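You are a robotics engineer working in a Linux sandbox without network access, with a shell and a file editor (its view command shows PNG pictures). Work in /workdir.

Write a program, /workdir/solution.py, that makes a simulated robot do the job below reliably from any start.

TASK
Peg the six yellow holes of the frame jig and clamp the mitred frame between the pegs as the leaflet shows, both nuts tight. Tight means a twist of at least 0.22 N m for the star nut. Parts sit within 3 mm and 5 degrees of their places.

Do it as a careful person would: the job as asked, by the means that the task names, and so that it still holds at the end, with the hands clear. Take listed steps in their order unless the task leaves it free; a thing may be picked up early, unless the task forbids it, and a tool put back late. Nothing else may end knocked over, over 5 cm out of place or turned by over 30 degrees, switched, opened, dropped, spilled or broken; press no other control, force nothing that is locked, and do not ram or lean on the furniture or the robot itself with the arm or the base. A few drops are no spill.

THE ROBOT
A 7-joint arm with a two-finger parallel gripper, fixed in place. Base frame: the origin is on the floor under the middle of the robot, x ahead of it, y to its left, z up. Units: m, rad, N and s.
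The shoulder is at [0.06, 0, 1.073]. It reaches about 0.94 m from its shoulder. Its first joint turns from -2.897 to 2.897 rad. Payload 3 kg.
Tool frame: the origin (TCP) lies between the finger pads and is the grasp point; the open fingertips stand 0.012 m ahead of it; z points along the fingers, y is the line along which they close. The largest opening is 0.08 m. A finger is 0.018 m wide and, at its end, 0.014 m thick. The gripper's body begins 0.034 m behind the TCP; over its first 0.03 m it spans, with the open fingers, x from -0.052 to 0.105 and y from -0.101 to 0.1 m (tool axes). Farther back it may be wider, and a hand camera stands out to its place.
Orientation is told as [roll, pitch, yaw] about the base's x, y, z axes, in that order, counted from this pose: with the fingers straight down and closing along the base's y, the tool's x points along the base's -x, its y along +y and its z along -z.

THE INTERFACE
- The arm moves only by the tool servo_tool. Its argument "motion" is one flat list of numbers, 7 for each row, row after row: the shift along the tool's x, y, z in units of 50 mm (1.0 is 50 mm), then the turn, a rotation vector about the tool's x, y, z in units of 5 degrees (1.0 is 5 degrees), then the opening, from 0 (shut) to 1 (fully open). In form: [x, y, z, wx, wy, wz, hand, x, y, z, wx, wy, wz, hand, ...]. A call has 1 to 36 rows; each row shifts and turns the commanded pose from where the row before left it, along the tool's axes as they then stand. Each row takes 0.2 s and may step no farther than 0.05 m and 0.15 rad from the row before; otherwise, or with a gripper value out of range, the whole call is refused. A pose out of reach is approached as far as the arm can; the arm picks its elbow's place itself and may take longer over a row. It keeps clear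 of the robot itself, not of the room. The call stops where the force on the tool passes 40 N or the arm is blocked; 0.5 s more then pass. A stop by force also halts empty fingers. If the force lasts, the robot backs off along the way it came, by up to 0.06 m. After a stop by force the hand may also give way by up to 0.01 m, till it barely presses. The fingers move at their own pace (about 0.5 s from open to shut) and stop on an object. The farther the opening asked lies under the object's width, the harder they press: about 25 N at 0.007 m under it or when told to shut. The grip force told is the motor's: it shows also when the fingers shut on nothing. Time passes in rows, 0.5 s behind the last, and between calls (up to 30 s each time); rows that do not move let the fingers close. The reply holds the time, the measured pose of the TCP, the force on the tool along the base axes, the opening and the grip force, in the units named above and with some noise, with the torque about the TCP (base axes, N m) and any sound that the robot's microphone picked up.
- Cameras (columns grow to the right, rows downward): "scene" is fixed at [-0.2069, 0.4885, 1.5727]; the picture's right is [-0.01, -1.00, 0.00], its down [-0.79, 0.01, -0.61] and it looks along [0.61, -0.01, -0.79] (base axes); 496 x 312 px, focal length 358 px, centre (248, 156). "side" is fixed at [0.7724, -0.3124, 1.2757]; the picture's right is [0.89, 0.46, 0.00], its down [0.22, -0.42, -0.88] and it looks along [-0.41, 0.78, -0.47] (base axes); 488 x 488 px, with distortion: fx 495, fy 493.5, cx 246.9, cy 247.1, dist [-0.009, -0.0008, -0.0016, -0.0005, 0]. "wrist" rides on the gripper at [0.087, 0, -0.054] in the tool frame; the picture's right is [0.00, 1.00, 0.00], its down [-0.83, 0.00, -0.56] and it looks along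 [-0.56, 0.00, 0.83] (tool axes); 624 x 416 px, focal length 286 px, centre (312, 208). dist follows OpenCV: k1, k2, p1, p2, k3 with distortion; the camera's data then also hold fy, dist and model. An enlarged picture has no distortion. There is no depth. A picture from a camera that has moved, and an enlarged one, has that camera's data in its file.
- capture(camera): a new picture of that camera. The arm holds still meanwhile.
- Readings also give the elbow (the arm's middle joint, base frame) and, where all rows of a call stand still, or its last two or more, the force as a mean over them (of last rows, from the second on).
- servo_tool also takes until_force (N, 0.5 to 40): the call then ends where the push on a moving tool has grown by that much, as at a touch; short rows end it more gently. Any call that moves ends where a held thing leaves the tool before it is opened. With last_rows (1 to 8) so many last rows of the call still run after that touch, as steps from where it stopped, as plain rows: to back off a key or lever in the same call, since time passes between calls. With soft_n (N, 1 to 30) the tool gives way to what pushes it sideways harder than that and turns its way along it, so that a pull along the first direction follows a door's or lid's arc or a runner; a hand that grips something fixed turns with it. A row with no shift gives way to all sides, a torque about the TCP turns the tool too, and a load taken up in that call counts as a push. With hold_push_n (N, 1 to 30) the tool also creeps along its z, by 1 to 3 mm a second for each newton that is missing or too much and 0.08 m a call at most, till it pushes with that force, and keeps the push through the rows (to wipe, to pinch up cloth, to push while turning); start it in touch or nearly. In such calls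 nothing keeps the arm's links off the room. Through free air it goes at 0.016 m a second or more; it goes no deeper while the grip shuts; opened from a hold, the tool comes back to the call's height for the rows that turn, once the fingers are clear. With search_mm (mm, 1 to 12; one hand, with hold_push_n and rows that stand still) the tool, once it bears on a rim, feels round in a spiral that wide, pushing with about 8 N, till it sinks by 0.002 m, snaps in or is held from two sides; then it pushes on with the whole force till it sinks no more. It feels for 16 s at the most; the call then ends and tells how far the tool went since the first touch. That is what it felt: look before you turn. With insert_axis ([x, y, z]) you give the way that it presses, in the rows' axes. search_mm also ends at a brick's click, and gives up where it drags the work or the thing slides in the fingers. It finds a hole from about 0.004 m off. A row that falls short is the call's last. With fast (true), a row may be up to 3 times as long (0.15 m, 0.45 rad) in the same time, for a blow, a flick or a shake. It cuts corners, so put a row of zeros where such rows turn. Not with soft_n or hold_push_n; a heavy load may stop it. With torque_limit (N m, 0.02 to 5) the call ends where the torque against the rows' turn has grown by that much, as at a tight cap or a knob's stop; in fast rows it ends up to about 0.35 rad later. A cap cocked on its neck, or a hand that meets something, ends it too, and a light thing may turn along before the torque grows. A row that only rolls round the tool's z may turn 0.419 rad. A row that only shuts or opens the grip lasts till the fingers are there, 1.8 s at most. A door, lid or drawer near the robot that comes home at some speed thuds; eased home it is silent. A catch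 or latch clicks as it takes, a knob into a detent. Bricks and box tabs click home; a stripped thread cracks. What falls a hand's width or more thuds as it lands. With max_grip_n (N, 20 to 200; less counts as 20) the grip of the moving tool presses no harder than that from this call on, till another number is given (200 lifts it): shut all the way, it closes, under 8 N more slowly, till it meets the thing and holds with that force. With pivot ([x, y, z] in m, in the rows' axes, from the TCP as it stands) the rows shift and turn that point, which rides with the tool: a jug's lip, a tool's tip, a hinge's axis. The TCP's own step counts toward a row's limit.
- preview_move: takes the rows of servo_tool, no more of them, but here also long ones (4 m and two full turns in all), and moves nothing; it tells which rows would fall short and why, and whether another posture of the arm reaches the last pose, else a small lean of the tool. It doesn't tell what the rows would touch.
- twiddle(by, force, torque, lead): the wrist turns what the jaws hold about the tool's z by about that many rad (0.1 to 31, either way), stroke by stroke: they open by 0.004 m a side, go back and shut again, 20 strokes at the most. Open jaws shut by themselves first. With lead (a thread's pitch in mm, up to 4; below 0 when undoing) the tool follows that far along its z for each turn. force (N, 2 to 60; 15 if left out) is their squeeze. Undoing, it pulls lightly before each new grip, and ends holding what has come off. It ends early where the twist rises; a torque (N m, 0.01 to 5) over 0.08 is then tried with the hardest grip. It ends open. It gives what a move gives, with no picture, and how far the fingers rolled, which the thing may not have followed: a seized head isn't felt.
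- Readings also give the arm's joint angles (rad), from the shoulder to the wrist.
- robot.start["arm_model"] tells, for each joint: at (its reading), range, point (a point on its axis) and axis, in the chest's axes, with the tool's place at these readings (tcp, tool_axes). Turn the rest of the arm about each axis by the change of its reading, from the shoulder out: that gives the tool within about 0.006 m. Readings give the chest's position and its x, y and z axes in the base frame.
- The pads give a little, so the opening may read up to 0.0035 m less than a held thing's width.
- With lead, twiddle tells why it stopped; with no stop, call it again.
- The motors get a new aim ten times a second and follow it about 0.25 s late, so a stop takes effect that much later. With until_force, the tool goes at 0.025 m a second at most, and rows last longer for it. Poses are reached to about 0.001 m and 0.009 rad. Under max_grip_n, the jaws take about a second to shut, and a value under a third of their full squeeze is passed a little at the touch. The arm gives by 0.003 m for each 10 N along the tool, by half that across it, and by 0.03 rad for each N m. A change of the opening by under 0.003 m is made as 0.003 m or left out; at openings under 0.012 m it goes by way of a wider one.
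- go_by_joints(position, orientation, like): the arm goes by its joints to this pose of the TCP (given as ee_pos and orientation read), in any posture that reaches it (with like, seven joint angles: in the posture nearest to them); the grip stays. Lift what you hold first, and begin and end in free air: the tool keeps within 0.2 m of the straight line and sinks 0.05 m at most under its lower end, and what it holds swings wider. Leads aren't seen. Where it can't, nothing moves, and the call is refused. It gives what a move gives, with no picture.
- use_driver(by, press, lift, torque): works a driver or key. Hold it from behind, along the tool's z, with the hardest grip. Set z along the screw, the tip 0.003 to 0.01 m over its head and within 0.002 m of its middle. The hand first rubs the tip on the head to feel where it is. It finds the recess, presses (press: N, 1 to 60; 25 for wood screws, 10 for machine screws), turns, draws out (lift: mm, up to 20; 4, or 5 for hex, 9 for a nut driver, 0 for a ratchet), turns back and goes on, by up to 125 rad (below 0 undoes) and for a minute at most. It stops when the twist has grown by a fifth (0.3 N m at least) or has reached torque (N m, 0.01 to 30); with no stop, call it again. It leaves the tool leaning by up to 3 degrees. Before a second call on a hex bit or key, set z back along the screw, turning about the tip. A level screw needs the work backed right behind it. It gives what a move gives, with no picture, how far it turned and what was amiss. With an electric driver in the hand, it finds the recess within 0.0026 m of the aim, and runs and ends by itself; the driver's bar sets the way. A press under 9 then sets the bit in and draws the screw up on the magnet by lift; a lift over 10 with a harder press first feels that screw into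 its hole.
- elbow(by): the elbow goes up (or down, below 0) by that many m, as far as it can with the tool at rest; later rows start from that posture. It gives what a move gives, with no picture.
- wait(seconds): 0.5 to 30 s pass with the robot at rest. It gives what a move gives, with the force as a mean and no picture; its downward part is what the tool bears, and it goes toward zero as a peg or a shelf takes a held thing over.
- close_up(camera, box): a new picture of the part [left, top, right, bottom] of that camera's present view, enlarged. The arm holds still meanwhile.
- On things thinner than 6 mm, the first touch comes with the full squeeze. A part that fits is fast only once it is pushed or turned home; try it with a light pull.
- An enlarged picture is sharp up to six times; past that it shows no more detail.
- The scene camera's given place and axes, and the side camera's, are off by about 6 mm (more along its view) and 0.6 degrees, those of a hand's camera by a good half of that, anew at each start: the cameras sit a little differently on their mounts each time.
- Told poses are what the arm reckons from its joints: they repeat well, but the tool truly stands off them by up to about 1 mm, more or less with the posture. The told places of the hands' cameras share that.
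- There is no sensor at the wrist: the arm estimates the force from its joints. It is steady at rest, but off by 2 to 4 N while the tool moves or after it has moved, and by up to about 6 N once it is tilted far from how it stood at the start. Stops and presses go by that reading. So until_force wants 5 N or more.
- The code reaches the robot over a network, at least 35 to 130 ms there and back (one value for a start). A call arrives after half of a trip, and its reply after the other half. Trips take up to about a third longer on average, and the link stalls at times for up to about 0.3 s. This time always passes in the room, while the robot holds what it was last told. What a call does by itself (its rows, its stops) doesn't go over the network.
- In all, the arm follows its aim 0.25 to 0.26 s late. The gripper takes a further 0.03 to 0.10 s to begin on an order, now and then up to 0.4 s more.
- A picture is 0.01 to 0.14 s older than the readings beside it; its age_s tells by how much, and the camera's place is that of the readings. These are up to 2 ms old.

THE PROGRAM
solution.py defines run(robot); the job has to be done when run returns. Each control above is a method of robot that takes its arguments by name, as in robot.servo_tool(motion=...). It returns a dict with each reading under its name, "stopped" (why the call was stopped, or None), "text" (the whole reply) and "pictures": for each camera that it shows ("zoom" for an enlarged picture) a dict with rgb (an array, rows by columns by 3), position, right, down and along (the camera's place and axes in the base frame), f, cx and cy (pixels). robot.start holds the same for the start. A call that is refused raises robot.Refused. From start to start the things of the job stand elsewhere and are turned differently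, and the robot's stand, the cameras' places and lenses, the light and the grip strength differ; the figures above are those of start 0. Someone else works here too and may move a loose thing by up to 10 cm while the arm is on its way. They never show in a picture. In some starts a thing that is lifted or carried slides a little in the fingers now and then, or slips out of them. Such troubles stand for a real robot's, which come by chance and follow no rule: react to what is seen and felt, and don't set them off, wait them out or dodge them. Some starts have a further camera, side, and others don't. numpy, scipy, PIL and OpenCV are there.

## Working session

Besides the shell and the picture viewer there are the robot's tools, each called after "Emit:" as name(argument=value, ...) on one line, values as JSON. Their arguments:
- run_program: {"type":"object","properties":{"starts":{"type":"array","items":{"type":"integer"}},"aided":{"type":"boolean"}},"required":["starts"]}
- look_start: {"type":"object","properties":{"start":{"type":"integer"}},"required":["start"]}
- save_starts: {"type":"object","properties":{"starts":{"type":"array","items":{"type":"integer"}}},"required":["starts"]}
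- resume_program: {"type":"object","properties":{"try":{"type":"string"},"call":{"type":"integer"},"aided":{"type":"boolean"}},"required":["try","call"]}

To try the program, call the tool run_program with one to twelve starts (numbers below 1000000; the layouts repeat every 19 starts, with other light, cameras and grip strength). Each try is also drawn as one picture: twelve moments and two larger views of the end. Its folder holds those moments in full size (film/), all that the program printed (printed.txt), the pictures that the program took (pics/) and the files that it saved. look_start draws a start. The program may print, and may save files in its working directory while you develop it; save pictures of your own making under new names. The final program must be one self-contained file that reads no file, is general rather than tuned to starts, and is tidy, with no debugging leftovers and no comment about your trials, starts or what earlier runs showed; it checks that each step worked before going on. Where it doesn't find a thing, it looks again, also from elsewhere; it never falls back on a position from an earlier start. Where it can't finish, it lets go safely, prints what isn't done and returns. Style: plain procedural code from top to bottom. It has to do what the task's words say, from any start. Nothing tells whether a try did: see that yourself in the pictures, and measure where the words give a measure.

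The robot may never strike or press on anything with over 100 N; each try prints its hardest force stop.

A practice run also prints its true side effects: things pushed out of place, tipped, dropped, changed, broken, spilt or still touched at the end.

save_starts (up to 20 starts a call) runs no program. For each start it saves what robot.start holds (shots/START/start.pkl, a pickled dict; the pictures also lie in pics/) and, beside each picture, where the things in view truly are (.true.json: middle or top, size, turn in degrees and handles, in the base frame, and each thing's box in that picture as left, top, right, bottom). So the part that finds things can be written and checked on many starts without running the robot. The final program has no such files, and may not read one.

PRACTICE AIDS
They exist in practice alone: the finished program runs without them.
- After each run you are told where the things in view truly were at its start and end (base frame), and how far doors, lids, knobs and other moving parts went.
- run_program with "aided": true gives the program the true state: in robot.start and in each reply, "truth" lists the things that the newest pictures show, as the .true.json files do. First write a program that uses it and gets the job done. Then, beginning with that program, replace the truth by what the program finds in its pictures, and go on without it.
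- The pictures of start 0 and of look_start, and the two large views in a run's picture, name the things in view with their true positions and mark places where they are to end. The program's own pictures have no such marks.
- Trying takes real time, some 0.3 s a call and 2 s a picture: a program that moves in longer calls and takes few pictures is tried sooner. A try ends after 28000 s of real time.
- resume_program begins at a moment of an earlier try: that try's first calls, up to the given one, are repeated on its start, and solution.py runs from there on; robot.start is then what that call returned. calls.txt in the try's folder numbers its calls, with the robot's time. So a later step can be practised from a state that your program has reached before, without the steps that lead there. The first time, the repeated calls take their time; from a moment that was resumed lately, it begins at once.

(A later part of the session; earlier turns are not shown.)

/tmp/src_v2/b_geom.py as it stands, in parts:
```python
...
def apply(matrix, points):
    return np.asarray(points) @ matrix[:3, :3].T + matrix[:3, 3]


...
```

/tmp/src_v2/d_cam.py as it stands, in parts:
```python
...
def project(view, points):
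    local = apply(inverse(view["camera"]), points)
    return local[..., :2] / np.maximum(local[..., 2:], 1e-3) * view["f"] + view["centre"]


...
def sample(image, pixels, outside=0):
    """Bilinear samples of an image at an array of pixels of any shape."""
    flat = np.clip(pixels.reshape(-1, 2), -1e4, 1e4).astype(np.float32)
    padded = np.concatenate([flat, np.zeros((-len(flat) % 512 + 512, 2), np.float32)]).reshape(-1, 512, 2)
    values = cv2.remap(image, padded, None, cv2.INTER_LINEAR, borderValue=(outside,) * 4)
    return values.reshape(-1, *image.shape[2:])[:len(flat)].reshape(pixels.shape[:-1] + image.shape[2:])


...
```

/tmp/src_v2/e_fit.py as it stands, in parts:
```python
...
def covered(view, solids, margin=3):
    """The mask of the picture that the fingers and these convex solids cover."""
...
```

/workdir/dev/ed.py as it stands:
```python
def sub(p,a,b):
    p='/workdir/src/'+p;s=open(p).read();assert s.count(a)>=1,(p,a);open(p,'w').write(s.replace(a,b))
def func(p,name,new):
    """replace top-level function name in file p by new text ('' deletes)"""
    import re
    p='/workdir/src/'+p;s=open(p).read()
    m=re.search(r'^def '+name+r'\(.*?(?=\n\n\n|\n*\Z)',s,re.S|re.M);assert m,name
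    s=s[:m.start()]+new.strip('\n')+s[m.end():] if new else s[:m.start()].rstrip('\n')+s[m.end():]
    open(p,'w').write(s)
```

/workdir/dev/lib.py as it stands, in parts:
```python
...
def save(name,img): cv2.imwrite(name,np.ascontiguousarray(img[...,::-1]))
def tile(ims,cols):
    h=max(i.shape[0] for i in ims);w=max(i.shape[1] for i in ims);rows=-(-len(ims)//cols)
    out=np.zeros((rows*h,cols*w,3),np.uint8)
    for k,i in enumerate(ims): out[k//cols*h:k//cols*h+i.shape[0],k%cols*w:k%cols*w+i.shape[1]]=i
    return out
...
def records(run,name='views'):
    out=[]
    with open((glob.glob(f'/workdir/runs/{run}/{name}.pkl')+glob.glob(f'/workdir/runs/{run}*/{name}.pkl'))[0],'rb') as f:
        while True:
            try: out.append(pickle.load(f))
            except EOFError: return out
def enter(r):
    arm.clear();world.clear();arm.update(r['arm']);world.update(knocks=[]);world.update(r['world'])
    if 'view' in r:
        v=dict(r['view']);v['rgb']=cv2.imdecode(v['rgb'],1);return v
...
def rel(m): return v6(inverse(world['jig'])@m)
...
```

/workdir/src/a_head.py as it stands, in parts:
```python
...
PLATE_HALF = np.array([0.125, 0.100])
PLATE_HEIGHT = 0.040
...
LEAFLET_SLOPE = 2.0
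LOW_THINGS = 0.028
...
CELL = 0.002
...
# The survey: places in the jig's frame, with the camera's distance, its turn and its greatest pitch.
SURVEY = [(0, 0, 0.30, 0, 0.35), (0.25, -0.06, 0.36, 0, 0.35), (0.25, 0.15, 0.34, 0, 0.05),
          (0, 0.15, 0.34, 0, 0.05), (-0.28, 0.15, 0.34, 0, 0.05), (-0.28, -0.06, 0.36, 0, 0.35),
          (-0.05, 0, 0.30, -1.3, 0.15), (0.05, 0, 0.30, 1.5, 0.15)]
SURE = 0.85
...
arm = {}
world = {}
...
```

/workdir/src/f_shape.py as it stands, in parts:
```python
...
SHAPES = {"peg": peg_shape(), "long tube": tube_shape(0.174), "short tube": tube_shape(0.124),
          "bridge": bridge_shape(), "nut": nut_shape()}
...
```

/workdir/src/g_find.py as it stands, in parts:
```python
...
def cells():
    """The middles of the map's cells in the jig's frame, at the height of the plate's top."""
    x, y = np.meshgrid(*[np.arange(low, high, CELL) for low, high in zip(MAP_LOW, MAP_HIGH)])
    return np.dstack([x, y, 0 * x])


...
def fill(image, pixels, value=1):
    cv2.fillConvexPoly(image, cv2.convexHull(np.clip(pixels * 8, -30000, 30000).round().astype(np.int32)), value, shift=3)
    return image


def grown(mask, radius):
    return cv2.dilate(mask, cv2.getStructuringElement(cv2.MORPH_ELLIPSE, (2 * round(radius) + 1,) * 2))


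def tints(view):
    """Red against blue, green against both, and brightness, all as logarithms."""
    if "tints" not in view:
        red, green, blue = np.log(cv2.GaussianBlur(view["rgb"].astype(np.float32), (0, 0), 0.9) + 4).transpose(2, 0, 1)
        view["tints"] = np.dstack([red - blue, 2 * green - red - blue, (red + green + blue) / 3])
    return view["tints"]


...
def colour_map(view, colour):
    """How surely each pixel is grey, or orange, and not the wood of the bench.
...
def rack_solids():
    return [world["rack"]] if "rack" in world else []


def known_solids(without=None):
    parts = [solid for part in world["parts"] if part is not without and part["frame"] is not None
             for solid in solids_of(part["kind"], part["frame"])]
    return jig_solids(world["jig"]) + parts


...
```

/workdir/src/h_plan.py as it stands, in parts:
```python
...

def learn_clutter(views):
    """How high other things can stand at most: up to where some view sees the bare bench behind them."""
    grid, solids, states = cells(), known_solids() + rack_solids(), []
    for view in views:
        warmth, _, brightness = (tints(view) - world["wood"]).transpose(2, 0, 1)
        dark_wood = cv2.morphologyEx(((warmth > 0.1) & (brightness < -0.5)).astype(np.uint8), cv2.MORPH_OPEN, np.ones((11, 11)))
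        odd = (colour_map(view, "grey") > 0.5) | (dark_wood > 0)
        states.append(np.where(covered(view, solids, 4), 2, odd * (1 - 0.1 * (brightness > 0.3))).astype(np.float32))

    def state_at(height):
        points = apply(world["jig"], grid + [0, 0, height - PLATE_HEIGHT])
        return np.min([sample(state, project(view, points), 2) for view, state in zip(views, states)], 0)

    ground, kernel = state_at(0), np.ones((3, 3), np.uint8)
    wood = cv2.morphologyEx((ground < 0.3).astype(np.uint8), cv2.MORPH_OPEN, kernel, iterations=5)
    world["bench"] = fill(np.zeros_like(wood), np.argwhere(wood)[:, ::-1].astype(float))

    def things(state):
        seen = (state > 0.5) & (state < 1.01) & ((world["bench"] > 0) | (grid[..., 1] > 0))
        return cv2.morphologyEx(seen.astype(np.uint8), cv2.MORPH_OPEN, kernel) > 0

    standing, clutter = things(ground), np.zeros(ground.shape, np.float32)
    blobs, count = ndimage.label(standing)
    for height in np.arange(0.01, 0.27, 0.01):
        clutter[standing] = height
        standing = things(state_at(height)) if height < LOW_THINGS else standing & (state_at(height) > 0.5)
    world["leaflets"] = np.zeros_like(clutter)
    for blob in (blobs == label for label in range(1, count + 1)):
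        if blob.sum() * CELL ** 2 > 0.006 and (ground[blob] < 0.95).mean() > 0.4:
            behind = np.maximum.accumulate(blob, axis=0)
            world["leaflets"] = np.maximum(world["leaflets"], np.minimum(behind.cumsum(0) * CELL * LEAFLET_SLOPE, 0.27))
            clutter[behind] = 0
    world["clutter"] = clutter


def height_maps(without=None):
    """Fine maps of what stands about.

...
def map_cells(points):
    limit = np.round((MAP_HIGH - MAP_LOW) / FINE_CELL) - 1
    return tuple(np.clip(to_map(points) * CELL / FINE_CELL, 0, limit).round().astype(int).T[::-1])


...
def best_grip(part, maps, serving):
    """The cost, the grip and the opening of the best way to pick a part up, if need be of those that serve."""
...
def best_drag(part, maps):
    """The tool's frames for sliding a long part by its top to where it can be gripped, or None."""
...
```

Emit:
run_program(starts=[0,1,2,3,4,6,8,9,10,11,12,13], aided=true)

```text
start 0: the program ran to its end; ended at 235 s after 157 calls; force stops 0; side effects: layup peg0 on the floor; picture: runs/025_start0/film.png
truly, at the start (base frame, m): locating peg middle [0.226, 0.488, 0.772], turned -45.0 degrees; locating peg middle [0.26, 0.522, 0.772], turned -45.0 degrees; locating peg middle [0.294, 0.556, 0.772], turned -45.0 degrees; locating peg middle [0.328, 0.59, 0.772], turned -45.0 degrees; locating peg middle [0.362, 0.624, 0.772], turned -45.0 degrees; locating peg middle [0.396, 0.658, 0.772], turned -45.0 degrees; long mitred tube middle [0.461, 0.684, 0.75], turned 133.0 degrees; long mitred tube middle [0.321, 0.763, 0.75], turned 36.0 degrees; short mitred tube middle [0.259, 0.613, 0.75], turned 46.0 degrees; short mitred tube middle [0.165, 0.628, 0.75], turned 51.0 degrees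; clamp bridge middle [0.504, 0.244, 0.748], turned -119.0 degrees; clamp bridge middle [0.577, 0.161, 0.748], turned -21.0 degrees; star nut middle [0.633, 0.364, 0.751], turned -34.0 degrees; star nut middle [0.695, 0.306, 0.751], turned -74.0 degrees
truly, at the end (base frame, m): locating peg middle [0.17, 0.232, 0.013], turned -121.0 degrees; locating peg middle [0.387, 0.49, 0.793], turned -65.0 degrees; locating peg middle [0.312, 0.526, 0.766], turned -43.0 degrees; locating peg middle [0.41, 0.537, 0.788], turned -50.0 degrees; locating peg middle [0.552, 0.467, 0.788], turned -45.0 degrees; locating peg middle [0.481, 0.537, 0.788], turned -45.0 degrees; long mitred tube middle [0.461, 0.684, 0.75], turned 133.0 degrees; long mitred tube middle [0.395, 0.599, 0.75], turned 39.0 degrees; short mitred tube middle [0.259, 0.613, 0.75], turned 46.0 degrees; short mitred tube middle [0.165, 0.628, 0.75], turned 51.0 degrees; clamp bridge middle [0.473, 0.341, 0.788], turned -89.0 degrees; clamp bridge middle [0.577, 0.161, 0.748], turned -21.0 degrees; star nut middle [0.633, 0.364, 0.751], turned -34.0 degrees; star nut middle [0.695, 0.306, 0.751], turned -74.0 degrees; grill rod middle [0.124, 0.654, 0.76], turned 45.0 degrees; pointed upright middle [0.659, 0.15, 0.752], turned -45.0 degrees
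truly, parts that move: left fixture clamp lever turns from 0 (shut) to 98 (open) degrees: 98 at the start, 98 to 98 on the way, 98 at the end

start 1: the program ran to its end; ended at 328 s after 204 calls; force stops 0; side effects: none; picture: runs/025_start1/film.png
truly, at the start (base frame, m): locating peg middle [0.262, 0.382, 0.772], turned -45.0 degrees; locating peg middle [0.296, 0.416, 0.772], turned -45.0 degrees; locating peg middle [0.33, 0.45, 0.772], turned -45.0 degrees; locating peg middle [0.363, 0.484, 0.772], turned -45.0 degrees; locating peg middle [0.397, 0.518, 0.772], turned -45.0 degrees; locating peg middle [0.431, 0.552, 0.772], turned -45.0 degrees; long mitred tube middle [0.363, 0.566, 0.75], turned 46.0 degrees; long mitred tube middle [0.307, 0.606, 0.75], turned -151.0 degrees; short mitred tube middle [0.231, 0.445, 0.75], turned 52.0 degrees; short mitred tube middle [0.168, 0.475, 0.75], turned -127.0 degrees; clamp bridge middle [0.628, 0.485, 0.748], turned -170.0 degrees; clamp bridge middle [0.452, 0.155, 0.748], turned 30.0 degrees; star nut middle [0.564, 0.177, 0.751], turned -161.0 degrees; star nut middle [0.747, 0.25, 0.751], turned -10.0 degrees
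truly, at the end (base frame, m): locating peg middle [0.481, 0.254, 0.788], turned -45.0 degrees; locating peg middle [0.41, 0.325, 0.788], turned -44.0 degrees; locating peg middle [0.445, 0.431, 0.788], turned -45.0 degrees; locating peg middle [0.587, 0.361, 0.788], turned -45.0 degrees; locating peg middle [0.516, 0.431, 0.788], turned -44.0 degrees; locating peg middle [0.552, 0.255, 0.788], turned -44.0 degrees; long mitred tube middle [0.536, 0.38, 0.79], turned 135.0 degrees; long mitred tube middle [0.462, 0.306, 0.79], turned -45.0 degrees; short mitred tube middle [0.304, 0.419, 0.774], turned 103.0 degrees; short mitred tube middle [0.431, 0.335, 0.81], turned 103.0 degrees; clamp bridge middle [0.628, 0.485, 0.748], turned -170.0 degrees; clamp bridge middle [0.452, 0.155, 0.748], turned 30.0 degrees; star nut middle [0.564, 0.177, 0.751], turned -161.0 degrees; star nut middle [0.487, 0.359, 0.797], turned -177.0 degrees; leaflet middle [0.752, 0.584, 0.873], turned -44.0 degrees; pointed upright middle [0.695, 0.044, 0.752], turned -45.0 degrees
truly, parts that move: left fixture clamp lever turns from 0 (shut) to 98 (open) degrees: 98 at the start, 98 to 98 on the way, 98 at the end; left fixture clamp plunger slides from -1 (shut) to 14 (open) mm: 12.1 at the start, 12.1 to 12.1 on the way, 12.1 at the end
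Trying again: the long tube is not where it was.

start 2: the program ran to its end; ended at 280 s after 194 calls; force stops 0; side effects: layup nut0 on the floor; picture: runs/025_start2/film.png
truly, at the start (base frame, m): locating peg middle [0.262, 0.523, 0.772], turned -45.0 degrees; locating peg middle [0.296, 0.557, 0.772], turned -45.0 degrees; locating peg middle [0.33, 0.591, 0.772], turned -45.0 degrees; locating peg middle [0.363, 0.625, 0.772], turned -45.0 degrees; locating peg middle [0.397, 0.659, 0.772], turned -45.0 degrees; locating peg middle [0.431, 0.693, 0.772], turned -45.0 degrees; long mitred tube middle [0.355, 0.688, 0.75], turned 46.0 degrees; long mitred tube middle [0.298, 0.714, 0.75], turned 30.0 degrees; short mitred tube middle [0.372, 0.358, 0.75], turned 160.0 degrees; short mitred tube middle [0.202, 0.612, 0.75], turned 107.0 degrees; clamp bridge middle [0.69, 0.478, 0.748], turned -42.0 degrees; clamp bridge middle [0.648, 0.566, 0.748], turned 35.0 degrees; star nut middle [0.596, 0.331, 0.751], turned -62.0 degrees; star nut middle [0.664, 0.252, 0.751], turned -58.0 degrees; left fixture clamp lever middle [0.782, 0.06, 0.892], turned to 98.0 degrees (shut 0.0, open 98.0); pointed upright middle [0.695, 0.186, 0.752], turned -45.0 degrees
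truly, at the end (base frame, m): locating peg middle [0.41, 0.467, 0.788], turned -45.0 degrees; locating peg middle [0.551, 0.396, 0.788], turned -34.0 degrees; locating peg middle [0.587, 0.502, 0.788], turned -45.0 degrees; locating peg middle [0.446, 0.573, 0.788], turned -45.0 degrees; locating peg middle [0.516, 0.573, 0.788], turned -45.0 degrees; locating peg middle [0.481, 0.396, 0.788], turned -45.0 degrees; long mitred tube middle [0.443, 0.492, 0.79], turned -21.0 degrees; long mitred tube middle [0.357, 0.626, 0.774], turned -98.0 degrees; short mitred tube middle [0.526, 0.417, 0.79], turned 60.0 degrees; short mitred tube middle [0.45, 0.456, 0.804], turned 50.0 degrees; clamp bridge middle [0.69, 0.478, 0.748], turned -42.0 degrees; clamp bridge middle [0.648, 0.566, 0.748], turned 35.0 degrees; star nut middle [-0.205, 0.258, 0.011], turned 149.0 degrees; star nut middle [0.664, 0.252, 0.751], turned -58.0 degrees; pointed upright middle [0.695, 0.186, 0.752], turned -45.0 degrees; leaflet middle [0.714, 0.746, 0.873], turned -52.0 degrees
truly, parts that move: left fixture clamp lever turns from 0 (shut) to 98 (open) degrees: 98 at the start, 98 to 98 on the way, 98 at the end; left fixture clamp plunger slides from -1 (shut) to 14 (open) mm: 12.1 at the start, 12.1 to 12.1 on the way, 12.1 at the end

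start 3: the program ran to its end; ended at 478 s after 291 calls; force stops 0; side effects: none; picture: runs/025_start3/film.png
truly, at the start (base frame, m): locating peg middle [0.262, 0.453, 0.772], turned -45.0 degrees; locating peg middle [0.296, 0.486, 0.772], turned -45.0 degrees; locating peg middle [0.33, 0.52, 0.772], turned -45.0 degrees; locating peg middle [0.363, 0.554, 0.772], turned -45.0 degrees; locating peg middle [0.397, 0.588, 0.772], turned -45.0 degrees; locating peg middle [0.431, 0.622, 0.772], turned -45.0 degrees; long mitred tube middle [0.371, 0.645, 0.75], turned 48.0 degrees; long mitred tube middle [0.241, 0.657, 0.75], turned -134.0 degrees; short mitred tube middle [0.337, 0.355, 0.75], turned -22.0 degrees; short mitred tube middle [0.228, 0.536, 0.75], turned 14.0 degrees; clamp bridge middle [0.685, 0.485, 0.748], turned -135.0 degrees; clamp bridge middle [0.487, 0.224, 0.748], turned 45.0 degrees; star nut middle [0.636, 0.28, 0.751], turned -34.0 degrees; star nut middle [0.749, 0.383, 0.751], turned 46.0 degrees; pointed upright middle [0.695, 0.115, 0.752], turned -45.0 degrees
truly, at the end (base frame, m): locating peg middle [0.481, 0.325, 0.788], turned -45.0 degrees; locating peg middle [0.445, 0.502, 0.788], turned -46.0 degrees; locating peg middle [0.516, 0.502, 0.788], turned -45.0 degrees; locating peg middle [0.41, 0.396, 0.788], turned -45.0 degrees; locating peg middle [0.552, 0.325, 0.788], turned -41.0 degrees; locating peg middle [0.587, 0.431, 0.788], turned -45.0 degrees; long mitred tube middle [0.462, 0.376, 0.79], turned -45.0 degrees; long mitred tube middle [0.535, 0.451, 0.79], turned 135.0 degrees; short mitred tube middle [0.444, 0.469, 0.79], turned -135.0 degrees; short mitred tube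 middle [0.553, 0.358, 0.79], turned 45.0 degrees; clamp bridge middle [0.685, 0.485, 0.748], turned -135.0 degrees; clamp bridge middle [0.471, 0.442, 0.808], turned 135.0 degrees; star nut middle [0.636, 0.28, 0.751], turned -34.0 degrees; star nut middle [0.749, 0.383, 0.751], turned 46.0 degrees; grill rod middle [0.159, 0.619, 0.76], turned 45.0 degrees; grill rod middle [0.131, 0.647, 0.76], turned 45.0 degrees
truly, parts that move: left fixture clamp lever turns from 0 (shut) to 98 (open) degrees: 98 at the start, 98 to 98 on the way, 98 at the end
Trying again: the peg slipped out of the fingers.
Trying again: there is no way to grip a bridge.
Trying again: there is no way to grip a bridge.
Trying again: there is no way to grip a bridge.
Trying again: there is no way to grip a bridge.
Trying again: there is no way to grip a bridge.
Trying again: there is no way to grip a bridge.
Trying again: there is no way to grip a bridge.
Trying again: there is no way to grip a bridge.
Trying again: there is no way to grip a bridge.
Trying again: there is no way to grip a bridge.
Trying again: there is no way to grip a bridge.
Trying again: there is no way to grip a bridge.
Trying again: there is no way to grip a bridge.
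Not done: there is no way to grip a bridge.

start 4: the program ran to its end; ended at 183 s after 124 calls; force stops 0; side effects: none; picture: runs/025_start4/film.png
truly, at the start (base frame, m): locating peg middle [0.226, 0.417, 0.772], turned -45.0 degrees; locating peg middle [0.26, 0.451, 0.772], turned -45.0 degrees; locating peg middle [0.294, 0.485, 0.772], turned -45.0 degrees; locating peg middle [0.328, 0.519, 0.772], turned -45.0 degrees; locating peg middle [0.362, 0.553, 0.772], turned -45.0 degrees; locating peg middle [0.396, 0.587, 0.772], turned -45.0 degrees; long mitred tube middle [0.563, 0.541, 0.75], turned 135.0 degrees; long mitred tube middle [0.269, 0.618, 0.75], turned -122.0 degrees; short mitred tube middle [0.297, 0.321, 0.75], turned -81.0 degrees; short mitred tube middle [0.185, 0.517, 0.75], turned 140.0 degrees; clamp bridge middle [0.584, 0.147, 0.748], turned 14.0 degrees; clamp bridge middle [0.496, 0.188, 0.748], turned -44.0 degrees; star nut middle [0.636, 0.406, 0.751], turned 47.0 degrees; star nut middle [0.648, 0.281, 0.751], turned -17.0 degrees; grill rod middle [0.124, 0.583, 0.76], turned 45.0 degrees; grill rod middle [0.095, 0.612, 0.76], turned 45.0 degrees
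truly, at the end (base frame, m): locating peg middle [0.226, 0.417, 0.772], turned -45.0 degrees; locating peg middle [0.41, 0.467, 0.788], turned -44.0 degrees; locating peg middle [0.407, 0.385, 0.806], turned -45.0 degrees; locating peg middle [0.551, 0.396, 0.788], turned -44.0 degrees; locating peg middle [0.481, 0.467, 0.788], turned -45.0 degrees; locating peg middle [0.462, 0.424, 0.806], turned -45.0 degrees; long mitred tube middle [0.563, 0.541, 0.75], turned 135.0 degrees; long mitred tube middle [0.269, 0.618, 0.75], turned -122.0 degrees; short mitred tube middle [0.297, 0.321, 0.75], turned -81.0 degrees; short mitred tube middle [0.446, 0.359, 0.79], turned 64.0 degrees; clamp bridge middle [0.584, 0.147, 0.748], turned 14.0 degrees; clamp bridge middle [0.496, 0.188, 0.748], turned -44.0 degrees; star nut middle [0.636, 0.406, 0.751], turned 47.0 degrees; star nut middle [0.648, 0.281, 0.751], turned -17.0 degrees; grill rod middle [0.124, 0.583, 0.76], turned 45.0 degrees; grill rod middle [0.095, 0.612, 0.76], turned 45.0 degrees
truly, parts that move: left fixture clamp lever turns from 0 (shut) to 98 (open) degrees: 98 at the start, 98 to 98 on the way, 98 at the end; left fixture clamp plunger slides from -1 (shut) to 14 (open) mm: 12.1 at the start, 12.1 to 12.1 on the way, 12.1 at the end

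start 6: the program ran to its end; ended at 258 s after 163 calls; force stops 0; side effects: none; picture: runs/025_start6/film.png
truly, at the start (base frame, m): locating peg middle [0.191, 0.453, 0.772], turned -45.0 degrees; locating peg middle [0.225, 0.486, 0.772], turned -45.0 degrees; locating peg middle [0.259, 0.52, 0.772], turned -45.0 degrees; locating peg middle [0.293, 0.554, 0.772], turned -45.0 degrees; locating peg middle [0.327, 0.588, 0.772], turned -45.0 degrees; locating peg middle [0.361, 0.622, 0.772], turned -45.0 degrees; long mitred tube middle [0.304, 0.651, 0.75], turned 43.0 degrees; long mitred tube middle [0.277, 0.708, 0.75], turned 42.0 degrees; short mitred tube middle [0.28, 0.333, 0.75], turned -39.0 degrees; short mitred tube middle [0.127, 0.562, 0.75], turned 59.0 degrees; clamp bridge middle [0.734, 0.281, 0.748], turned -123.0 degrees; clamp bridge middle [0.382, 0.242, 0.748], turned 79.0 degrees; star nut middle [0.586, 0.286, 0.751], turned -36.0 degrees; star nut middle [0.632, 0.213, 0.751], turned -32.0 degrees; pointed upright middle [0.624, 0.115, 0.752], turned -45.0 degrees; left fixture clamp lever middle [0.712, -0.011, 0.892], turned to 98.0 degrees (shut 0.0, open 98.0)
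truly, at the end (base frame, m): locating peg middle [0.41, 0.325, 0.788], turned -45.0 degrees; locating peg middle [0.481, 0.325, 0.788], turned -44.0 degrees; locating peg middle [0.516, 0.431, 0.788], turned -45.0 degrees; locating peg middle [0.375, 0.502, 0.788], turned -45.0 degrees; locating peg middle [0.34, 0.396, 0.788], turned -45.0 degrees; locating peg middle [0.445, 0.502, 0.788], turned -45.0 degrees; long mitred tube middle [0.41, 0.518, 0.79], turned 103.0 degrees; long mitred tube middle [0.266, 0.655, 0.75], turned 43.0 degrees; short mitred tube middle [0.28, 0.333, 0.75], turned -39.0 degrees; short mitred tube middle [0.277, 0.458, 0.786], turned 128.0 degrees; clamp bridge middle [0.734, 0.281, 0.748], turned -123.0 degrees; clamp bridge middle [0.382, 0.242, 0.748], turned 79.0 degrees; star nut middle [0.374, 0.36, 0.791], turned 111.0 degrees; star nut middle [0.632, 0.213, 0.751], turned -32.0 degrees; leaflet middle [0.67, 0.553, 0.873], turned -46.0 degrees; grill rod middle [0.088, 0.619, 0.76], turned 45.0 degrees
truly, parts that move: left fixture clamp lever turns from 0 (shut) to 98 (open) degrees: 98 at the start, 98 to 98 on the way, 98 at the end; left fixture clamp plunger slides from -1 (shut) to 14 (open) mm: 12.1 at the start, 12.1 to 12.1 on the way, 12.1 at the end

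start 8: the program ran to its end; ended at 242 s after 158 calls; force stops 0; side effects: none; picture: runs/025_start8/film.png
truly, at the start (base frame, m): locating peg middle [0.226, 0.417, 0.772], turned -45.0 degrees; locating peg middle [0.26, 0.451, 0.772], turned -45.0 degrees; locating peg middle [0.294, 0.485, 0.772], turned -45.0 degrees; locating peg middle [0.328, 0.519, 0.772], turned -45.0 degrees; locating peg middle [0.362, 0.553, 0.772], turned -45.0 degrees; locating peg middle [0.396, 0.587, 0.772], turned -45.0 degrees; long mitred tube middle [0.317, 0.603, 0.75], turned 49.0 degrees; long mitred tube middle [0.282, 0.655, 0.75], turned 32.0 degrees; short mitred tube middle [0.172, 0.477, 0.75], turned 51.0 degrees; short mitred tube middle [0.157, 0.542, 0.75], turned -135.0 degrees; clamp bridge middle [0.584, 0.086, 0.748], turned -60.0 degrees; clamp bridge middle [0.548, 0.189, 0.748], turned 5.0 degrees; star nut middle [0.639, 0.267, 0.751], turned -23.0 degrees; star nut middle [0.73, 0.227, 0.751], turned -46.0 degrees; grill rod middle [0.124, 0.583, 0.76], turned 45.0 degrees; grill rod middle [0.095, 0.612, 0.76], turned 45.0 degrees
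truly, at the end (base frame, m): locating peg middle [0.331, 0.378, 0.806], turned -45.0 degrees; locating peg middle [0.552, 0.396, 0.788], turned -44.0 degrees; locating peg middle [0.41, 0.467, 0.788], turned -44.0 degrees; locating peg middle [0.481, 0.467, 0.788], turned -44.0 degrees; locating peg middle [0.369, 0.438, 0.806], turned -45.0 degrees; locating peg middle [0.482, 0.371, 0.806], turned -45.0 degrees; long mitred tube middle [0.393, 0.528, 0.75], turned -138.0 degrees; long mitred tube middle [0.282, 0.655, 0.75], turned 32.0 degrees; short mitred tube middle [0.172, 0.477, 0.75], turned 51.0 degrees; short mitred tube middle [0.157, 0.542, 0.75], turned -135.0 degrees; clamp bridge middle [0.584, 0.086, 0.748], turned -60.0 degrees; clamp bridge middle [0.548, 0.189, 0.748], turned 5.0 degrees; star nut middle [0.524, 0.344, 0.791], turned 33.0 degrees; star nut middle [0.73, 0.227, 0.751], turned -46.0 degrees; leaflet middle [0.606, 0.641, 0.873], turned -51.0 degrees; grill rod middle [0.124, 0.583, 0.76], turned 45.0 degrees
truly, parts that move: left fixture clamp lever turns from 0 (shut) to 98 (open) degrees: 98 at the start, 98 to 98 on the way, 98 at the end

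start 9: the program ran to its end; ended at 304 s after 196 calls; force stops 0; side effects: none; picture: runs/025_start9/film.png
truly, at the start (base frame, m): locating peg middle [0.455, 0.235, 0.772], turned -90.0 degrees; locating peg middle [0.503, 0.235, 0.772], turned -90.0 degrees; locating peg middle [0.551, 0.235, 0.772], turned -90.0 degrees; locating peg middle [0.599, 0.235, 0.772], turned -90.0 degrees; locating peg middle [0.647, 0.235, 0.772], turned -90.0 degrees; locating peg middle [0.695, 0.235, 0.772], turned -90.0 degrees; long mitred tube middle [0.715, 0.295, 0.75], turned -168.0 degrees; long mitred tube middle [0.647, 0.369, 0.75], turned 2.0 degrees; short mitred tube middle [0.487, 0.307, 0.75], turned -13.0 degrees; short mitred tube middle [0.456, 0.106, 0.75], turned -115.0 degrees; clamp bridge middle [0.433, -0.055, 0.748], turned -20.0 degrees; clamp bridge middle [0.546, -0.183, 0.748], turned -168.0 degrees; star nut middle [0.69, -0.116, 0.751], turned 112.0 degrees; star nut middle [0.66, -0.191, 0.751], turned -111.0 degrees; grill rod middle [0.5, 0.425, 0.76], turned 0.0 degrees; grill rod middle [0.5, 0.465, 0.76], turned 0.0 degrees
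truly, at the end (base frame, m): locating peg middle [0.52, -0.01, 0.788], turned -91.0 degrees; locating peg middle [0.52, 0.09, 0.788], turned -97.0 degrees; locating peg middle [0.62, 0.14, 0.788], turned -90.0 degrees; locating peg middle [0.67, -0.01, 0.788], turned -90.0 degrees; locating peg middle [0.67, 0.09, 0.788], turned -79.0 degrees; locating peg middle [0.57, -0.06, 0.788], turned -90.0 degrees; long mitred tube middle [0.612, 0.094, 0.79], turned -46.0 degrees; long mitred tube middle [0.656, 0.206, 0.75], turned 180.0 degrees; short mitred tube middle [0.542, 0.195, 0.763], turned -163.0 degrees; short mitred tube middle [0.456, 0.106, 0.75], turned -115.0 degrees; clamp bridge middle [0.433, -0.055, 0.748], turned -20.0 degrees; clamp bridge middle [0.553, -0.153, 0.748], turned -156.0 degrees; star nut middle [0.69, -0.116, 0.751], turned 112.0 degrees; star nut middle [0.633, -0.08, 0.791], turned -77.0 degrees; leaflet middle [0.893, -0.057, 0.873], turned -103.0 degrees; pointed upright middle [0.523, -0.31, 0.752], turned -90.0 degrees
truly, parts that move: left fixture clamp lever turns from 0 (shut) to 98 (open) degrees: 98 at the start, 98 to 98 on the way, 98 at the end

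start 10: the program ran to its end; ended at 238 s after 155 calls; force stops 0; side effects: none; picture: runs/025_start10/film.png
truly, at the start (base frame, m): locating peg middle [0.156, 0.559, 0.772], turned -45.0 degrees; locating peg middle [0.19, 0.593, 0.772], turned -45.0 degrees; locating peg middle [0.223, 0.626, 0.772], turned -45.0 degrees; locating peg middle [0.257, 0.66, 0.772], turned -45.0 degrees; locating peg middle [0.291, 0.694, 0.772], turned -45.0 degrees; locating peg middle [0.325, 0.728, 0.772], turned -45.0 degrees; long mitred tube middle [0.328, 0.825, 0.75], turned 49.0 degrees; long mitred tube middle [0.201, 0.805, 0.75], turned 54.0 degrees; short mitred tube middle [0.147, 0.641, 0.75], turned 51.0 degrees; short mitred tube middle [0.068, 0.664, 0.75], turned 29.0 degrees; clamp bridge middle [0.517, 0.302, 0.748], turned 20.0 degrees; clamp bridge middle [0.582, 0.494, 0.748], turned -140.0 degrees; star nut middle [0.562, 0.429, 0.751], turned -82.0 degrees; star nut middle [0.571, 0.348, 0.751], turned -40.0 degrees; grill rod middle [0.053, 0.725, 0.76], turned 45.0 degrees; grill rod middle [0.025, 0.753, 0.76], turned 45.0 degrees
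truly, at the end (base frame, m): locating peg middle [0.304, 0.502, 0.788], turned -10.0 degrees; locating peg middle [0.41, 0.608, 0.788], turned -45.0 degrees; locating peg middle [0.339, 0.608, 0.788], turned -43.0 degrees; locating peg middle [0.481, 0.538, 0.788], turned -45.0 degrees; locating peg middle [0.375, 0.431, 0.788], turned -45.0 degrees; locating peg middle [0.446, 0.432, 0.788], turned -45.0 degrees; long mitred tube middle [0.328, 0.825, 0.75], turned 49.0 degrees; long mitred tube middle [0.282, 0.829, 0.764], turned -11.0 degrees; short mitred tube middle [0.308, 0.545, 0.79], turned -160.0 degrees; short mitred tube middle [0.068, 0.664, 0.75], turned 29.0 degrees; clamp bridge middle [0.485, 0.364, 0.748], turned 117.0 degrees; clamp bridge middle [0.582, 0.494, 0.748], turned -140.0 degrees; star nut middle [0.562, 0.429, 0.751], turned -82.0 degrees; star nut middle [0.571, 0.348, 0.751], turned -40.0 degrees; leaflet middle [0.62, 0.714, 0.873], turned -60.0 degrees; grill rod middle [0.053, 0.725, 0.76], turned 45.0 degrees
truly, parts that move: left fixture clamp lever turns from 0 (shut) to 98 (open) degrees: 98 at the start, 98 to 98 on the way, 98 at the end

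start 11: the program ran to its end; ended at 473 s after 283 calls; force stops 0; side effects: none; picture: runs/025_start11/film.png
truly, at the start (base frame, m): locating peg middle [0.226, 0.488, 0.772], turned -45.0 degrees; locating peg middle [0.26, 0.522, 0.772], turned -45.0 degrees; locating peg middle [0.294, 0.556, 0.772], turned -45.0 degrees; locating peg middle [0.328, 0.59, 0.772], turned -45.0 degrees; locating peg middle [0.362, 0.624, 0.772], turned -45.0 degrees; locating peg middle [0.396, 0.658, 0.772], turned -45.0 degrees; long mitred tube middle [0.552, 0.577, 0.75], turned -52.0 degrees; long mitred tube middle [0.345, 0.749, 0.75], turned 69.0 degrees; short mitred tube middle [0.269, 0.384, 0.75], turned 152.0 degrees; short mitred tube middle [0.144, 0.56, 0.75], turned 178.0 degrees; clamp bridge middle [0.744, 0.363, 0.748], turned -179.0 degrees; clamp bridge middle [0.418, 0.295, 0.748], turned -128.0 degrees; star nut middle [0.672, 0.454, 0.751], turned -37.0 degrees; star nut middle [0.606, 0.345, 0.751], turned -29.0 degrees; grill rod middle [0.124, 0.654, 0.76], turned 45.0 degrees; grill rod middle [0.095, 0.682, 0.76], turned 45.0 degrees
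truly, at the end (base frame, m): locating peg middle [0.446, 0.36, 0.788], turned -45.0 degrees; locating peg middle [0.516, 0.361, 0.788], turned -44.0 degrees; locating peg middle [0.552, 0.467, 0.788], turned -45.0 degrees; locating peg middle [0.375, 0.431, 0.788], turned -45.0 degrees; locating peg middle [0.481, 0.538, 0.788], turned -45.0 degrees; locating peg middle [0.41, 0.538, 0.788], turned -44.0 degrees; long mitred tube middle [0.425, 0.412, 0.79], turned -45.0 degrees; long mitred tube middle [0.5, 0.486, 0.79], turned 135.0 degrees; short mitred tube middle [0.517, 0.395, 0.79], turned 45.0 degrees; short mitred tube middle [0.408, 0.504, 0.79], turned -135.0 degrees; clamp bridge middle [0.569, 0.403, 0.788], turned 149.0 degrees; clamp bridge middle [0.418, 0.295, 0.748], turned -128.0 degrees; star nut middle [0.644, 0.605, 0.757], turned -136.0 degrees; star nut middle [0.467, 0.451, 0.791], turned 2.0 degrees; leaflet middle [0.657, 0.751, 0.873], turned -42.0 degrees; pointed upright middle [0.659, 0.15, 0.752], turned -45.0 degrees
truly, parts that move: left fixture clamp lever turns from 0 (shut) to 98 (open) degrees: 98 at the start, 98 to 98 on the way, 98 at the end
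Trying again: the peg slipped out of the fingers.
Trying again: the short tube slipped out of the fingers.

start 12: the program ran to its end; ended at 359 s after 203 calls; force stops 0; side effects: none; picture: runs/025_start12/film.png
truly, at the start (base frame, m): locating peg middle [0.191, 0.523, 0.772], turned -45.0 degrees; locating peg middle [0.225, 0.557, 0.772], turned -45.0 degrees; locating peg middle [0.259, 0.591, 0.772], turned -45.0 degrees; locating peg middle [0.293, 0.625, 0.772], turned -45.0 degrees; locating peg middle [0.327, 0.659, 0.772], turned -45.0 degrees; locating peg middle [0.361, 0.693, 0.772], turned -45.0 degrees; long mitred tube middle [0.273, 0.775, 0.75], turned -103.0 degrees; long mitred tube middle [0.428, 0.704, 0.75], turned -52.0 degrees; short mitred tube middle [0.136, 0.616, 0.75], turned 46.0 degrees; short mitred tube middle [0.095, 0.645, 0.75], turned 43.0 degrees; clamp bridge middle [0.563, 0.287, 0.748], turned 37.0 degrees; clamp bridge middle [0.349, 0.297, 0.748], turned -154.0 degrees; star nut middle [0.625, 0.445, 0.751], turned -50.0 degrees; star nut middle [0.629, 0.348, 0.751], turned 152.0 degrees; grill rod middle [0.088, 0.689, 0.76], turned 45.0 degrees; grill rod middle [0.06, 0.718, 0.76], turned 45.0 degrees
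truly, at the end (base frame, m): locating peg middle [0.41, 0.396, 0.788], turned -44.0 degrees; locating peg middle [0.446, 0.573, 0.788], turned -45.0 degrees; locating peg middle [0.516, 0.502, 0.788], turned -45.0 degrees; locating peg middle [0.339, 0.467, 0.788], turned -45.0 degrees; locating peg middle [0.375, 0.573, 0.788], turned -45.0 degrees; locating peg middle [0.481, 0.396, 0.788], turned -45.0 degrees; long mitred tube middle [0.391, 0.448, 0.79], turned -45.0 degrees; long mitred tube middle [0.476, 0.677, 0.75], turned -50.0 degrees; short mitred tube middle [0.136, 0.616, 0.75], turned 46.0 degrees; short mitred tube middle [0.095, 0.645, 0.75], turned 43.0 degrees; clamp bridge middle [0.563, 0.287, 0.748], turned 37.0 degrees; clamp bridge middle [0.349, 0.297, 0.748], turned -154.0 degrees; star nut middle [0.625, 0.445, 0.751], turned -50.0 degrees; star nut middle [0.629, 0.348, 0.751], turned 152.0 degrees; leaflet middle [0.709, 0.691, 0.873], turned -41.0 degrees; grill rod middle [0.088, 0.689, 0.76], turned 45.0 degrees
truly, parts that move: left fixture clamp lever turns from 0 (shut) to 98 (open) degrees: 98 at the start, 98 to 98 on the way, 98 at the end; left fixture clamp plunger slides from -1 (shut) to 14 (open) mm: 12.1 at the start, 12.1 to 12.1 on the way, 12.1 at the end
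Trying again: the long tube is not where it was.
Trying again: there is no way to grip a long tube.
Trying again: there is no way to grip a long tube.
Trying again: there is no way to grip a long tube.
Trying again: there is no way to grip a long tube.
Trying again: there is no way to grip a long tube.
Trying again: there is no way to grip a long tube.
Trying again: there is no way to grip a long tube.
Trying again: there is no way to grip a long tube.
Trying again: there is no way to grip a long tube.
Trying again: there is no way to grip a long tube.
Trying again: there is no way to grip a long tube.
Trying again: there is no way to grip a long tube.
Trying again: there is no way to grip a long tube.
Not done: there is no way to grip a long tube.

start 13: the program ran to its end; ended at 382 s after 230 calls; force stops 0; side effects: none; picture: runs/025_start13/film.png
truly, at the start (base frame, m): locating peg middle [0.191, 0.453, 0.772], turned -45.0 degrees; locating peg middle [0.225, 0.486, 0.772], turned -45.0 degrees; locating peg middle [0.259, 0.52, 0.772], turned -45.0 degrees; locating peg middle [0.293, 0.554, 0.772], turned -45.0 degrees; locating peg middle [0.327, 0.588, 0.772], turned -45.0 degrees; locating peg middle [0.361, 0.622, 0.772], turned -45.0 degrees; long mitred tube middle [0.344, 0.697, 0.75], turned 42.0 degrees; long mitred tube middle [0.294, 0.748, 0.75], turned 42.0 degrees; short mitred tube middle [0.185, 0.577, 0.75], turned 64.0 degrees; short mitred tube middle [0.095, 0.572, 0.75], turned 42.0 degrees; clamp bridge middle [0.561, 0.205, 0.748], turned -147.0 degrees; clamp bridge middle [0.676, 0.386, 0.748], turned -152.0 degrees; star nut middle [0.598, 0.305, 0.751], turned -72.0 degrees; star nut middle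 [0.643, 0.231, 0.751], turned -39.0 degrees; grill rod middle [0.088, 0.619, 0.76], turned 45.0 degrees; grill rod middle [0.06, 0.647, 0.76], turned 45.0 degrees
truly, at the end (base frame, m): locating peg middle [0.41, 0.325, 0.788], turned -37.0 degrees; locating peg middle [0.375, 0.502, 0.788], turned -45.0 degrees; locating peg middle [0.339, 0.396, 0.788], turned -45.0 degrees; locating peg middle [0.446, 0.502, 0.788], turned -45.0 degrees; locating peg middle [0.481, 0.325, 0.788], turned -34.0 degrees; locating peg middle [0.516, 0.432, 0.788], turned -45.0 degrees; long mitred tube middle [0.391, 0.378, 0.79], turned -45.0 degrees; long mitred tube middle [0.465, 0.45, 0.79], turned 135.0 degrees; short mitred tube middle [0.483, 0.359, 0.79], turned 45.0 degrees; short mitred tube middle [0.374, 0.469, 0.79], turned -135.0 degrees; clamp bridge middle [0.402, 0.2, 0.748], turned 34.0 degrees; clamp bridge middle [0.593, 0.346, 0.748], turned 147.0 degrees; star nut middle [0.61, 0.306, 0.751], turned -78.0 degrees; star nut middle [0.537, 0.273, 0.754], turned 159.0 degrees; pointed upright middle [0.624, 0.115, 0.752], turned -45.0 degrees; pointed upright middle [0.666, 0.072, 0.752], turned -45.0 degrees
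truly, parts that move: left fixture clamp lever turns from 0 (shut) to 98 (open) degrees: 98 at the start, 98 to 98 on the way, 98 at the end; left fixture clamp plunger slides from -1 (shut) to 14 (open) mm: 12.1 at the start, 12.1 to 12.1 on the way, 12.1 at the end
```

```bash
cd /workdir && grep -v "     " runs/025_start3/log.txt | grep -E "bridge|DROP" | head -12 | cut -c1-150; grep -v "     " runs/025_start12/log.txt | grep -E "long|DROP" | head -14 | cut -c1-150; cat > dev/y6.py <<'E'
from lib import *
ims=[]
for run,kind in [('025_start3','bridge'),('025_start12','long tube')]:
    S=records(run,'states')[-2];enter(S)
    p=[p for p in world['parts'] if p['kind']==kind and p['seat'] is None][0];print(rel(p['frame']))
    m=height_maps(p)
    im=np.dstack([(m['narrow']+0.04)*2500,(m['top']+0.04)*4000,(m['ground']>0)*90.]);im=np.clip(im,0,255).astype(np.uint8)
    im[map_cells(apply(p['frame'],SHAPES[kind]['points']))]=255
    ims.append(cv2.resize(im[::-1],None,fx=.6,fy=.6))
    print(best_grip(p,m,True)[0],best_grip(p,m,False)[0],best_drag(p,m) is not None)
    v=enter(records(run)[-1]);ims.append((255*(v['rgb']/255)**0.7).astype(np.uint8))
save('/tmp/a.png',tile(ims,2))
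E
cd dev; python y6.py
```

```text
[68 t101] CONFIRM bridge 1 True (-0.2 0.2 0 0 0 0.1) 0.98 [1. 1.]
[187 t308] NEXT bridge real 440
[187 t308] PICK bridge (126.4 -142.2 -32.2 0 0 0.1) grip (16 0 7 0 0 180) 0.03800000000000001
[189 t317] CONFIRM bridge 1 True (-0.4 0.4 -0.6 0 0 0.1) 0.82 [0.64 1.  ]
[193 t323] PUT bridge (175 -125 -32 0 0 45)
[195 t328] HOLD bridge (-0.4 0.4 -1 0.1 -1.5 0.2) fits 1 0.95 0.95 jig (0 0.5 -0.3 0 0 0) part (174.9 -124.4 17.7 0.6 -1.7 45.1) true [-0.5 -0.   0.7]
[199 t334] NEXT bridge real 472
[199 t334] PICK bridge (175 -125 -32 0 0 45) grip (12 0 7 0 0 180) 0.03800000000000001
[201 t335] CONFIRM bridge 1 True (0.3 0.1 -0.4 0 0 0.1) 1.0 [1. 1.]
[207 t344] HOLD bridge (-0.5 0.2 -0.1 0 0 0) fits 1 0.93 0.93 jig (-0.5 0 -0.4 0 -0.1 0) part (-39.6 0.4 77.6 0 0 89.7) true [0.  1.1 1.1] tilt 0
[212 t350] CHECK bridge 0 True (0.8 -0.6 0 0 0 0.2) 1.0 true [-0.3  0.9  0.6] tilt 0
[212 t350] NEXT bridge real 495
[95 t135] NEXT long tube real 215
[95 t135] PICK long tube (-315.4 97 -30.1 0 0 -57.9) grip (4 0 7 10.8 0 179.7) 0.03600000000000002
[97 t140] CONFIRM long tube 1 True (0.2 1.1 -0.1 0 0 -0.3) 0.9 [0.99 1.  ]
[103 t149] HOLD long tube (-0.2 0 0 0 0 0) fits 4 0.92 0.92 jig (-0.4 0 0.4 0 0 -0.1) part (-0.4 -53.1 58.7 0 -0.2 0.1) true [ 1.1 -0.   0.5] tilt 0
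[110 t160] CHECK long tube 0 True (0.1 -1 -0.1 0 0 0) 0.58 true [ 0.7 -0.4  0.2] tilt 0
[110 t160] NEXT long tube real 248
[110 t160] PICK long tube (-155 154.9 -30.3 0 0 -6.6) grip (4 0 7 10.8 0 179.7) 0.03600000000000002
[112 t167] CONFIRM long tube 1 False (0 0 0 0 0 0) 0.0 [-0.42  1.  ]
[118 t180] CONFIRM long tube 3 False (0 0 0 0 0 0) 0.0 [-0.4  3. ]
[118 t180] TROUBLE the long tube is not where it was
[124 t192] FOUND long tube (-101.3 170.5 -30.4 0 0 -5.5) 1.0 true [ 0.1 -0.2  1. ] tilt 0
[124 t192] NEXT long tube real 292
[124 t192] TROUBLE there is no way to grip a long tube
[130 t209] NEXT long tube real 312
[ 82.4 183.6 -32.5  -0.    0.    0.2]
inf inf False
[-102.   170.4  -31.4   -0.     0.    -5.6]
inf inf False
```

View /tmp/a.png

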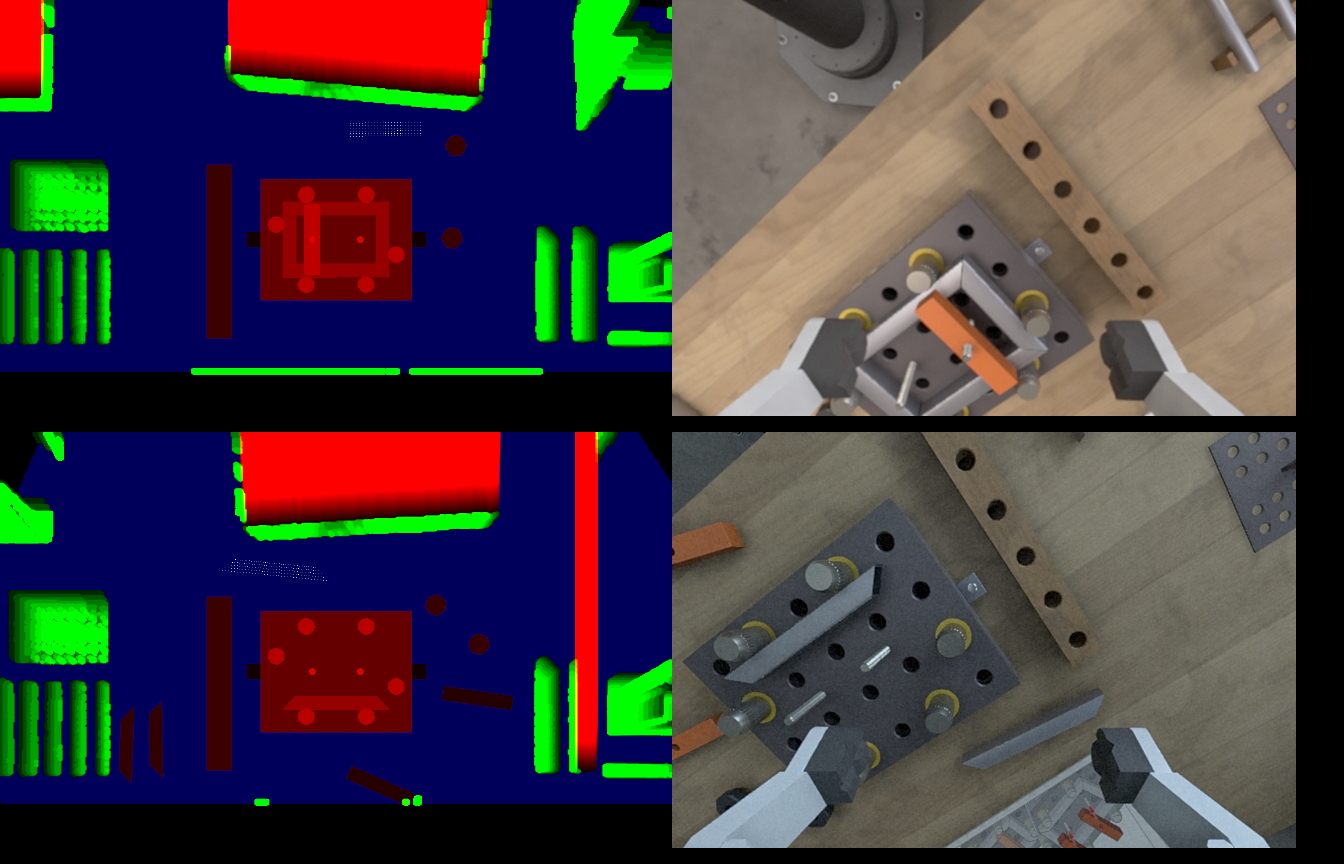

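```bash
cd /workdir && python - <<'E'
exec(open('dev/ed.py').read())
func('h_plan.py','learn_clutter','''
def learn_clutter(views):
    """The bench, the leaflets that lean back at its rear, and how high other things can stand at most.

    A thing can reach up to where some view sees the bare bench behind it.
    """
    grid, solids, states, kernel = cells(), known_solids() + rack_solids(), [], np.ones((3, 3), np.uint8)
    for view in views:
        warmth, _, brightness = (tints(view) - world["wood"]).transpose(2, 0, 1)
        dark_wood = cv2.morphologyEx(((warmth > 0.1) & (brightness < -0.5)).astype(np.uint8), cv2.MORPH_OPEN, np.ones((11, 11)))
        odd = (colour_map(view, "grey") > 0.5) | (dark_wood > 0)
        states.append(np.where(covered(view, solids, 4), 2, odd * (1 - 0.1 * (brightness > 0.3))).astype(np.float32))

    def state_at(height):
        points = apply(world["jig"], grid + [0, 0, height - PLATE_HEIGHT])
        return np.min([sample(state, project(view, points), 2) for view, state in zip(views, states)], 0)

    def things(state, where):
        return cv2.morphologyEx(((state > 0.5) & (state < 1.01) & where).astype(np.uint8), cv2.MORPH_OPEN, kernel) > 0

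    ground = state_at(0)
    wood = cv2.morphologyEx((ground < 0.3).astype(np.uint8), cv2.MORPH_OPEN, kernel, iterations=5)
    bench = fill(np.zeros_like(wood), np.argwhere(wood)[:, ::-1].astype(float))
    blobs, count = ndimage.label(things(ground, grid[..., 1] > PLATE_HALF[1]))
    leaflets, clutter = np.zeros((2, *ground.shape), np.float32)
    for blob in (blobs == label for label in range(1, count + 1)):
        if blob.sum() * CELL ** 2 > 0.006 and (ground[blob] < 0.95).mean() > 0.4:
            leaflets = np.maximum(leaflets, np.minimum(np.maximum.accumulate(blob, axis=0).cumsum(0) * CELL * LEAFLET_SLOPE, 0.27))
    standing = things(ground, ((bench > 0) | (grid[..., 1] > 0)) & (leaflets == 0))
    for height in np.arange(0.01, 0.27, 0.01):
        clutter[standing] = height
        state = state_at(height)
        standing &= state > 0.5
        if height < LOW_THINGS:
            standing |= things(state, grown(np.uint8(leaflets > 0), 16) + grown(1 - bench, 6) == 0)
    world.update(bench=bench, leaflets=leaflets, clutter=clutter)
''')
sub('a_head.py','''SURVEY = [(0, 0, 0.30, 0, 0.35), (0.25, -0.06, 0.36, 0, 0.35), (0.25, 0.15, 0.34, 0, 0.05),
          (0, 0.15, 0.34, 0, 0.05), (-0.28, 0.15, 0.34, 0, 0.05), (-0.28, -0.06, 0.36, 0, 0.35),
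          (-0.05, 0, 0.30, -1.3, 0.15), (0.05, 0, 0.30, 1.5, 0.15)]''','''SURVEY = [(0, 0, 0.30, 0, 0.35), (0.22, -0.06, 0.36, 0, 0.35), (0.36, 0, 0.38, 0, 0.35), (0.25, 0.15, 0.34, 0, 0.05),
          (0, 0.15, 0.34, 0, 0.05), (-0.28, 0.15, 0.34, 0, 0.05), (-0.39, 0, 0.38, 0, 0.35),
          (-0.25, -0.06, 0.36, 0, 0.35), (-0.05, 0, 0.30, -1.3, 0.15), (0.05, 0, 0.30, 1.5, 0.15)]''')
E
cat > dev/y6.py <<'E'
from lib import *
def relearn(run,S):
    S0=records(run,'states')[0];RR=[r for r in records(run) if r['n']<=S0['n']];views=[enter(r) for r in RR];enter(S0)
    for v in views: v['camera']=v['told']@arm['mount']
    learn_clutter(views);keep={k:world[k] for k in ('bench','clutter','leaflets')};enter(S);world.update(keep)
if __name__=='__main__':
  ims=[]
  for run,kind in [('025_start3','bridge'),('025_start12','long tube')]:
    relearn(run,records(run,'states')[-2])
    p=[p for p in world['parts'] if p['kind']==kind and p['seat'] is None][0];print(rel(p['frame']))
    m=height_maps(p)
    im=np.dstack([(m['narrow']+0.04)*2500,(m['top']+0.04)*1000,(m['ground']>0)*90.]);im=np.clip(im,0,255).astype(np.uint8)
    im[map_cells(apply(p['frame'],SHAPES[kind]['points']))]=255
    ims.append(cv2.resize(im[::-1],None,fx=.6,fy=.6))
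    t=time.time();d=best_drag(p,m);print(best_grip(p,m,True)[0],best_grip(p,m,False)[0],d and (rel(d[0]),rel(d[-1])),time.time()-t, 'fixture height',m['top'][:400,1000:1060].max())
  save('/tmp/a.png',tile(ims,2))
E
cd dev; python y6.py
```

```text
[ 82.4 183.6 -32.5  -0.    0.    0.2]
inf inf (array([  82.4,  183.6,  -10.4, -117.8, -118.2,  -17.8]), array([-117.5,  162.9,  -10.4, -117.8, -118.2,  -17.8])) 0.8733856678009033 fixture height 0.22
[-102.   170.4  -31.4   -0.     0.    -5.6]
inf inf (array([-102. ,  170.4,   -7.3, -124. , -112.5,  -18.7]), array([-134.7,  143.4,   -7.3, -124. , -112.5,  -18.7])) 0.8693873882293701 fixture height 0.22
```

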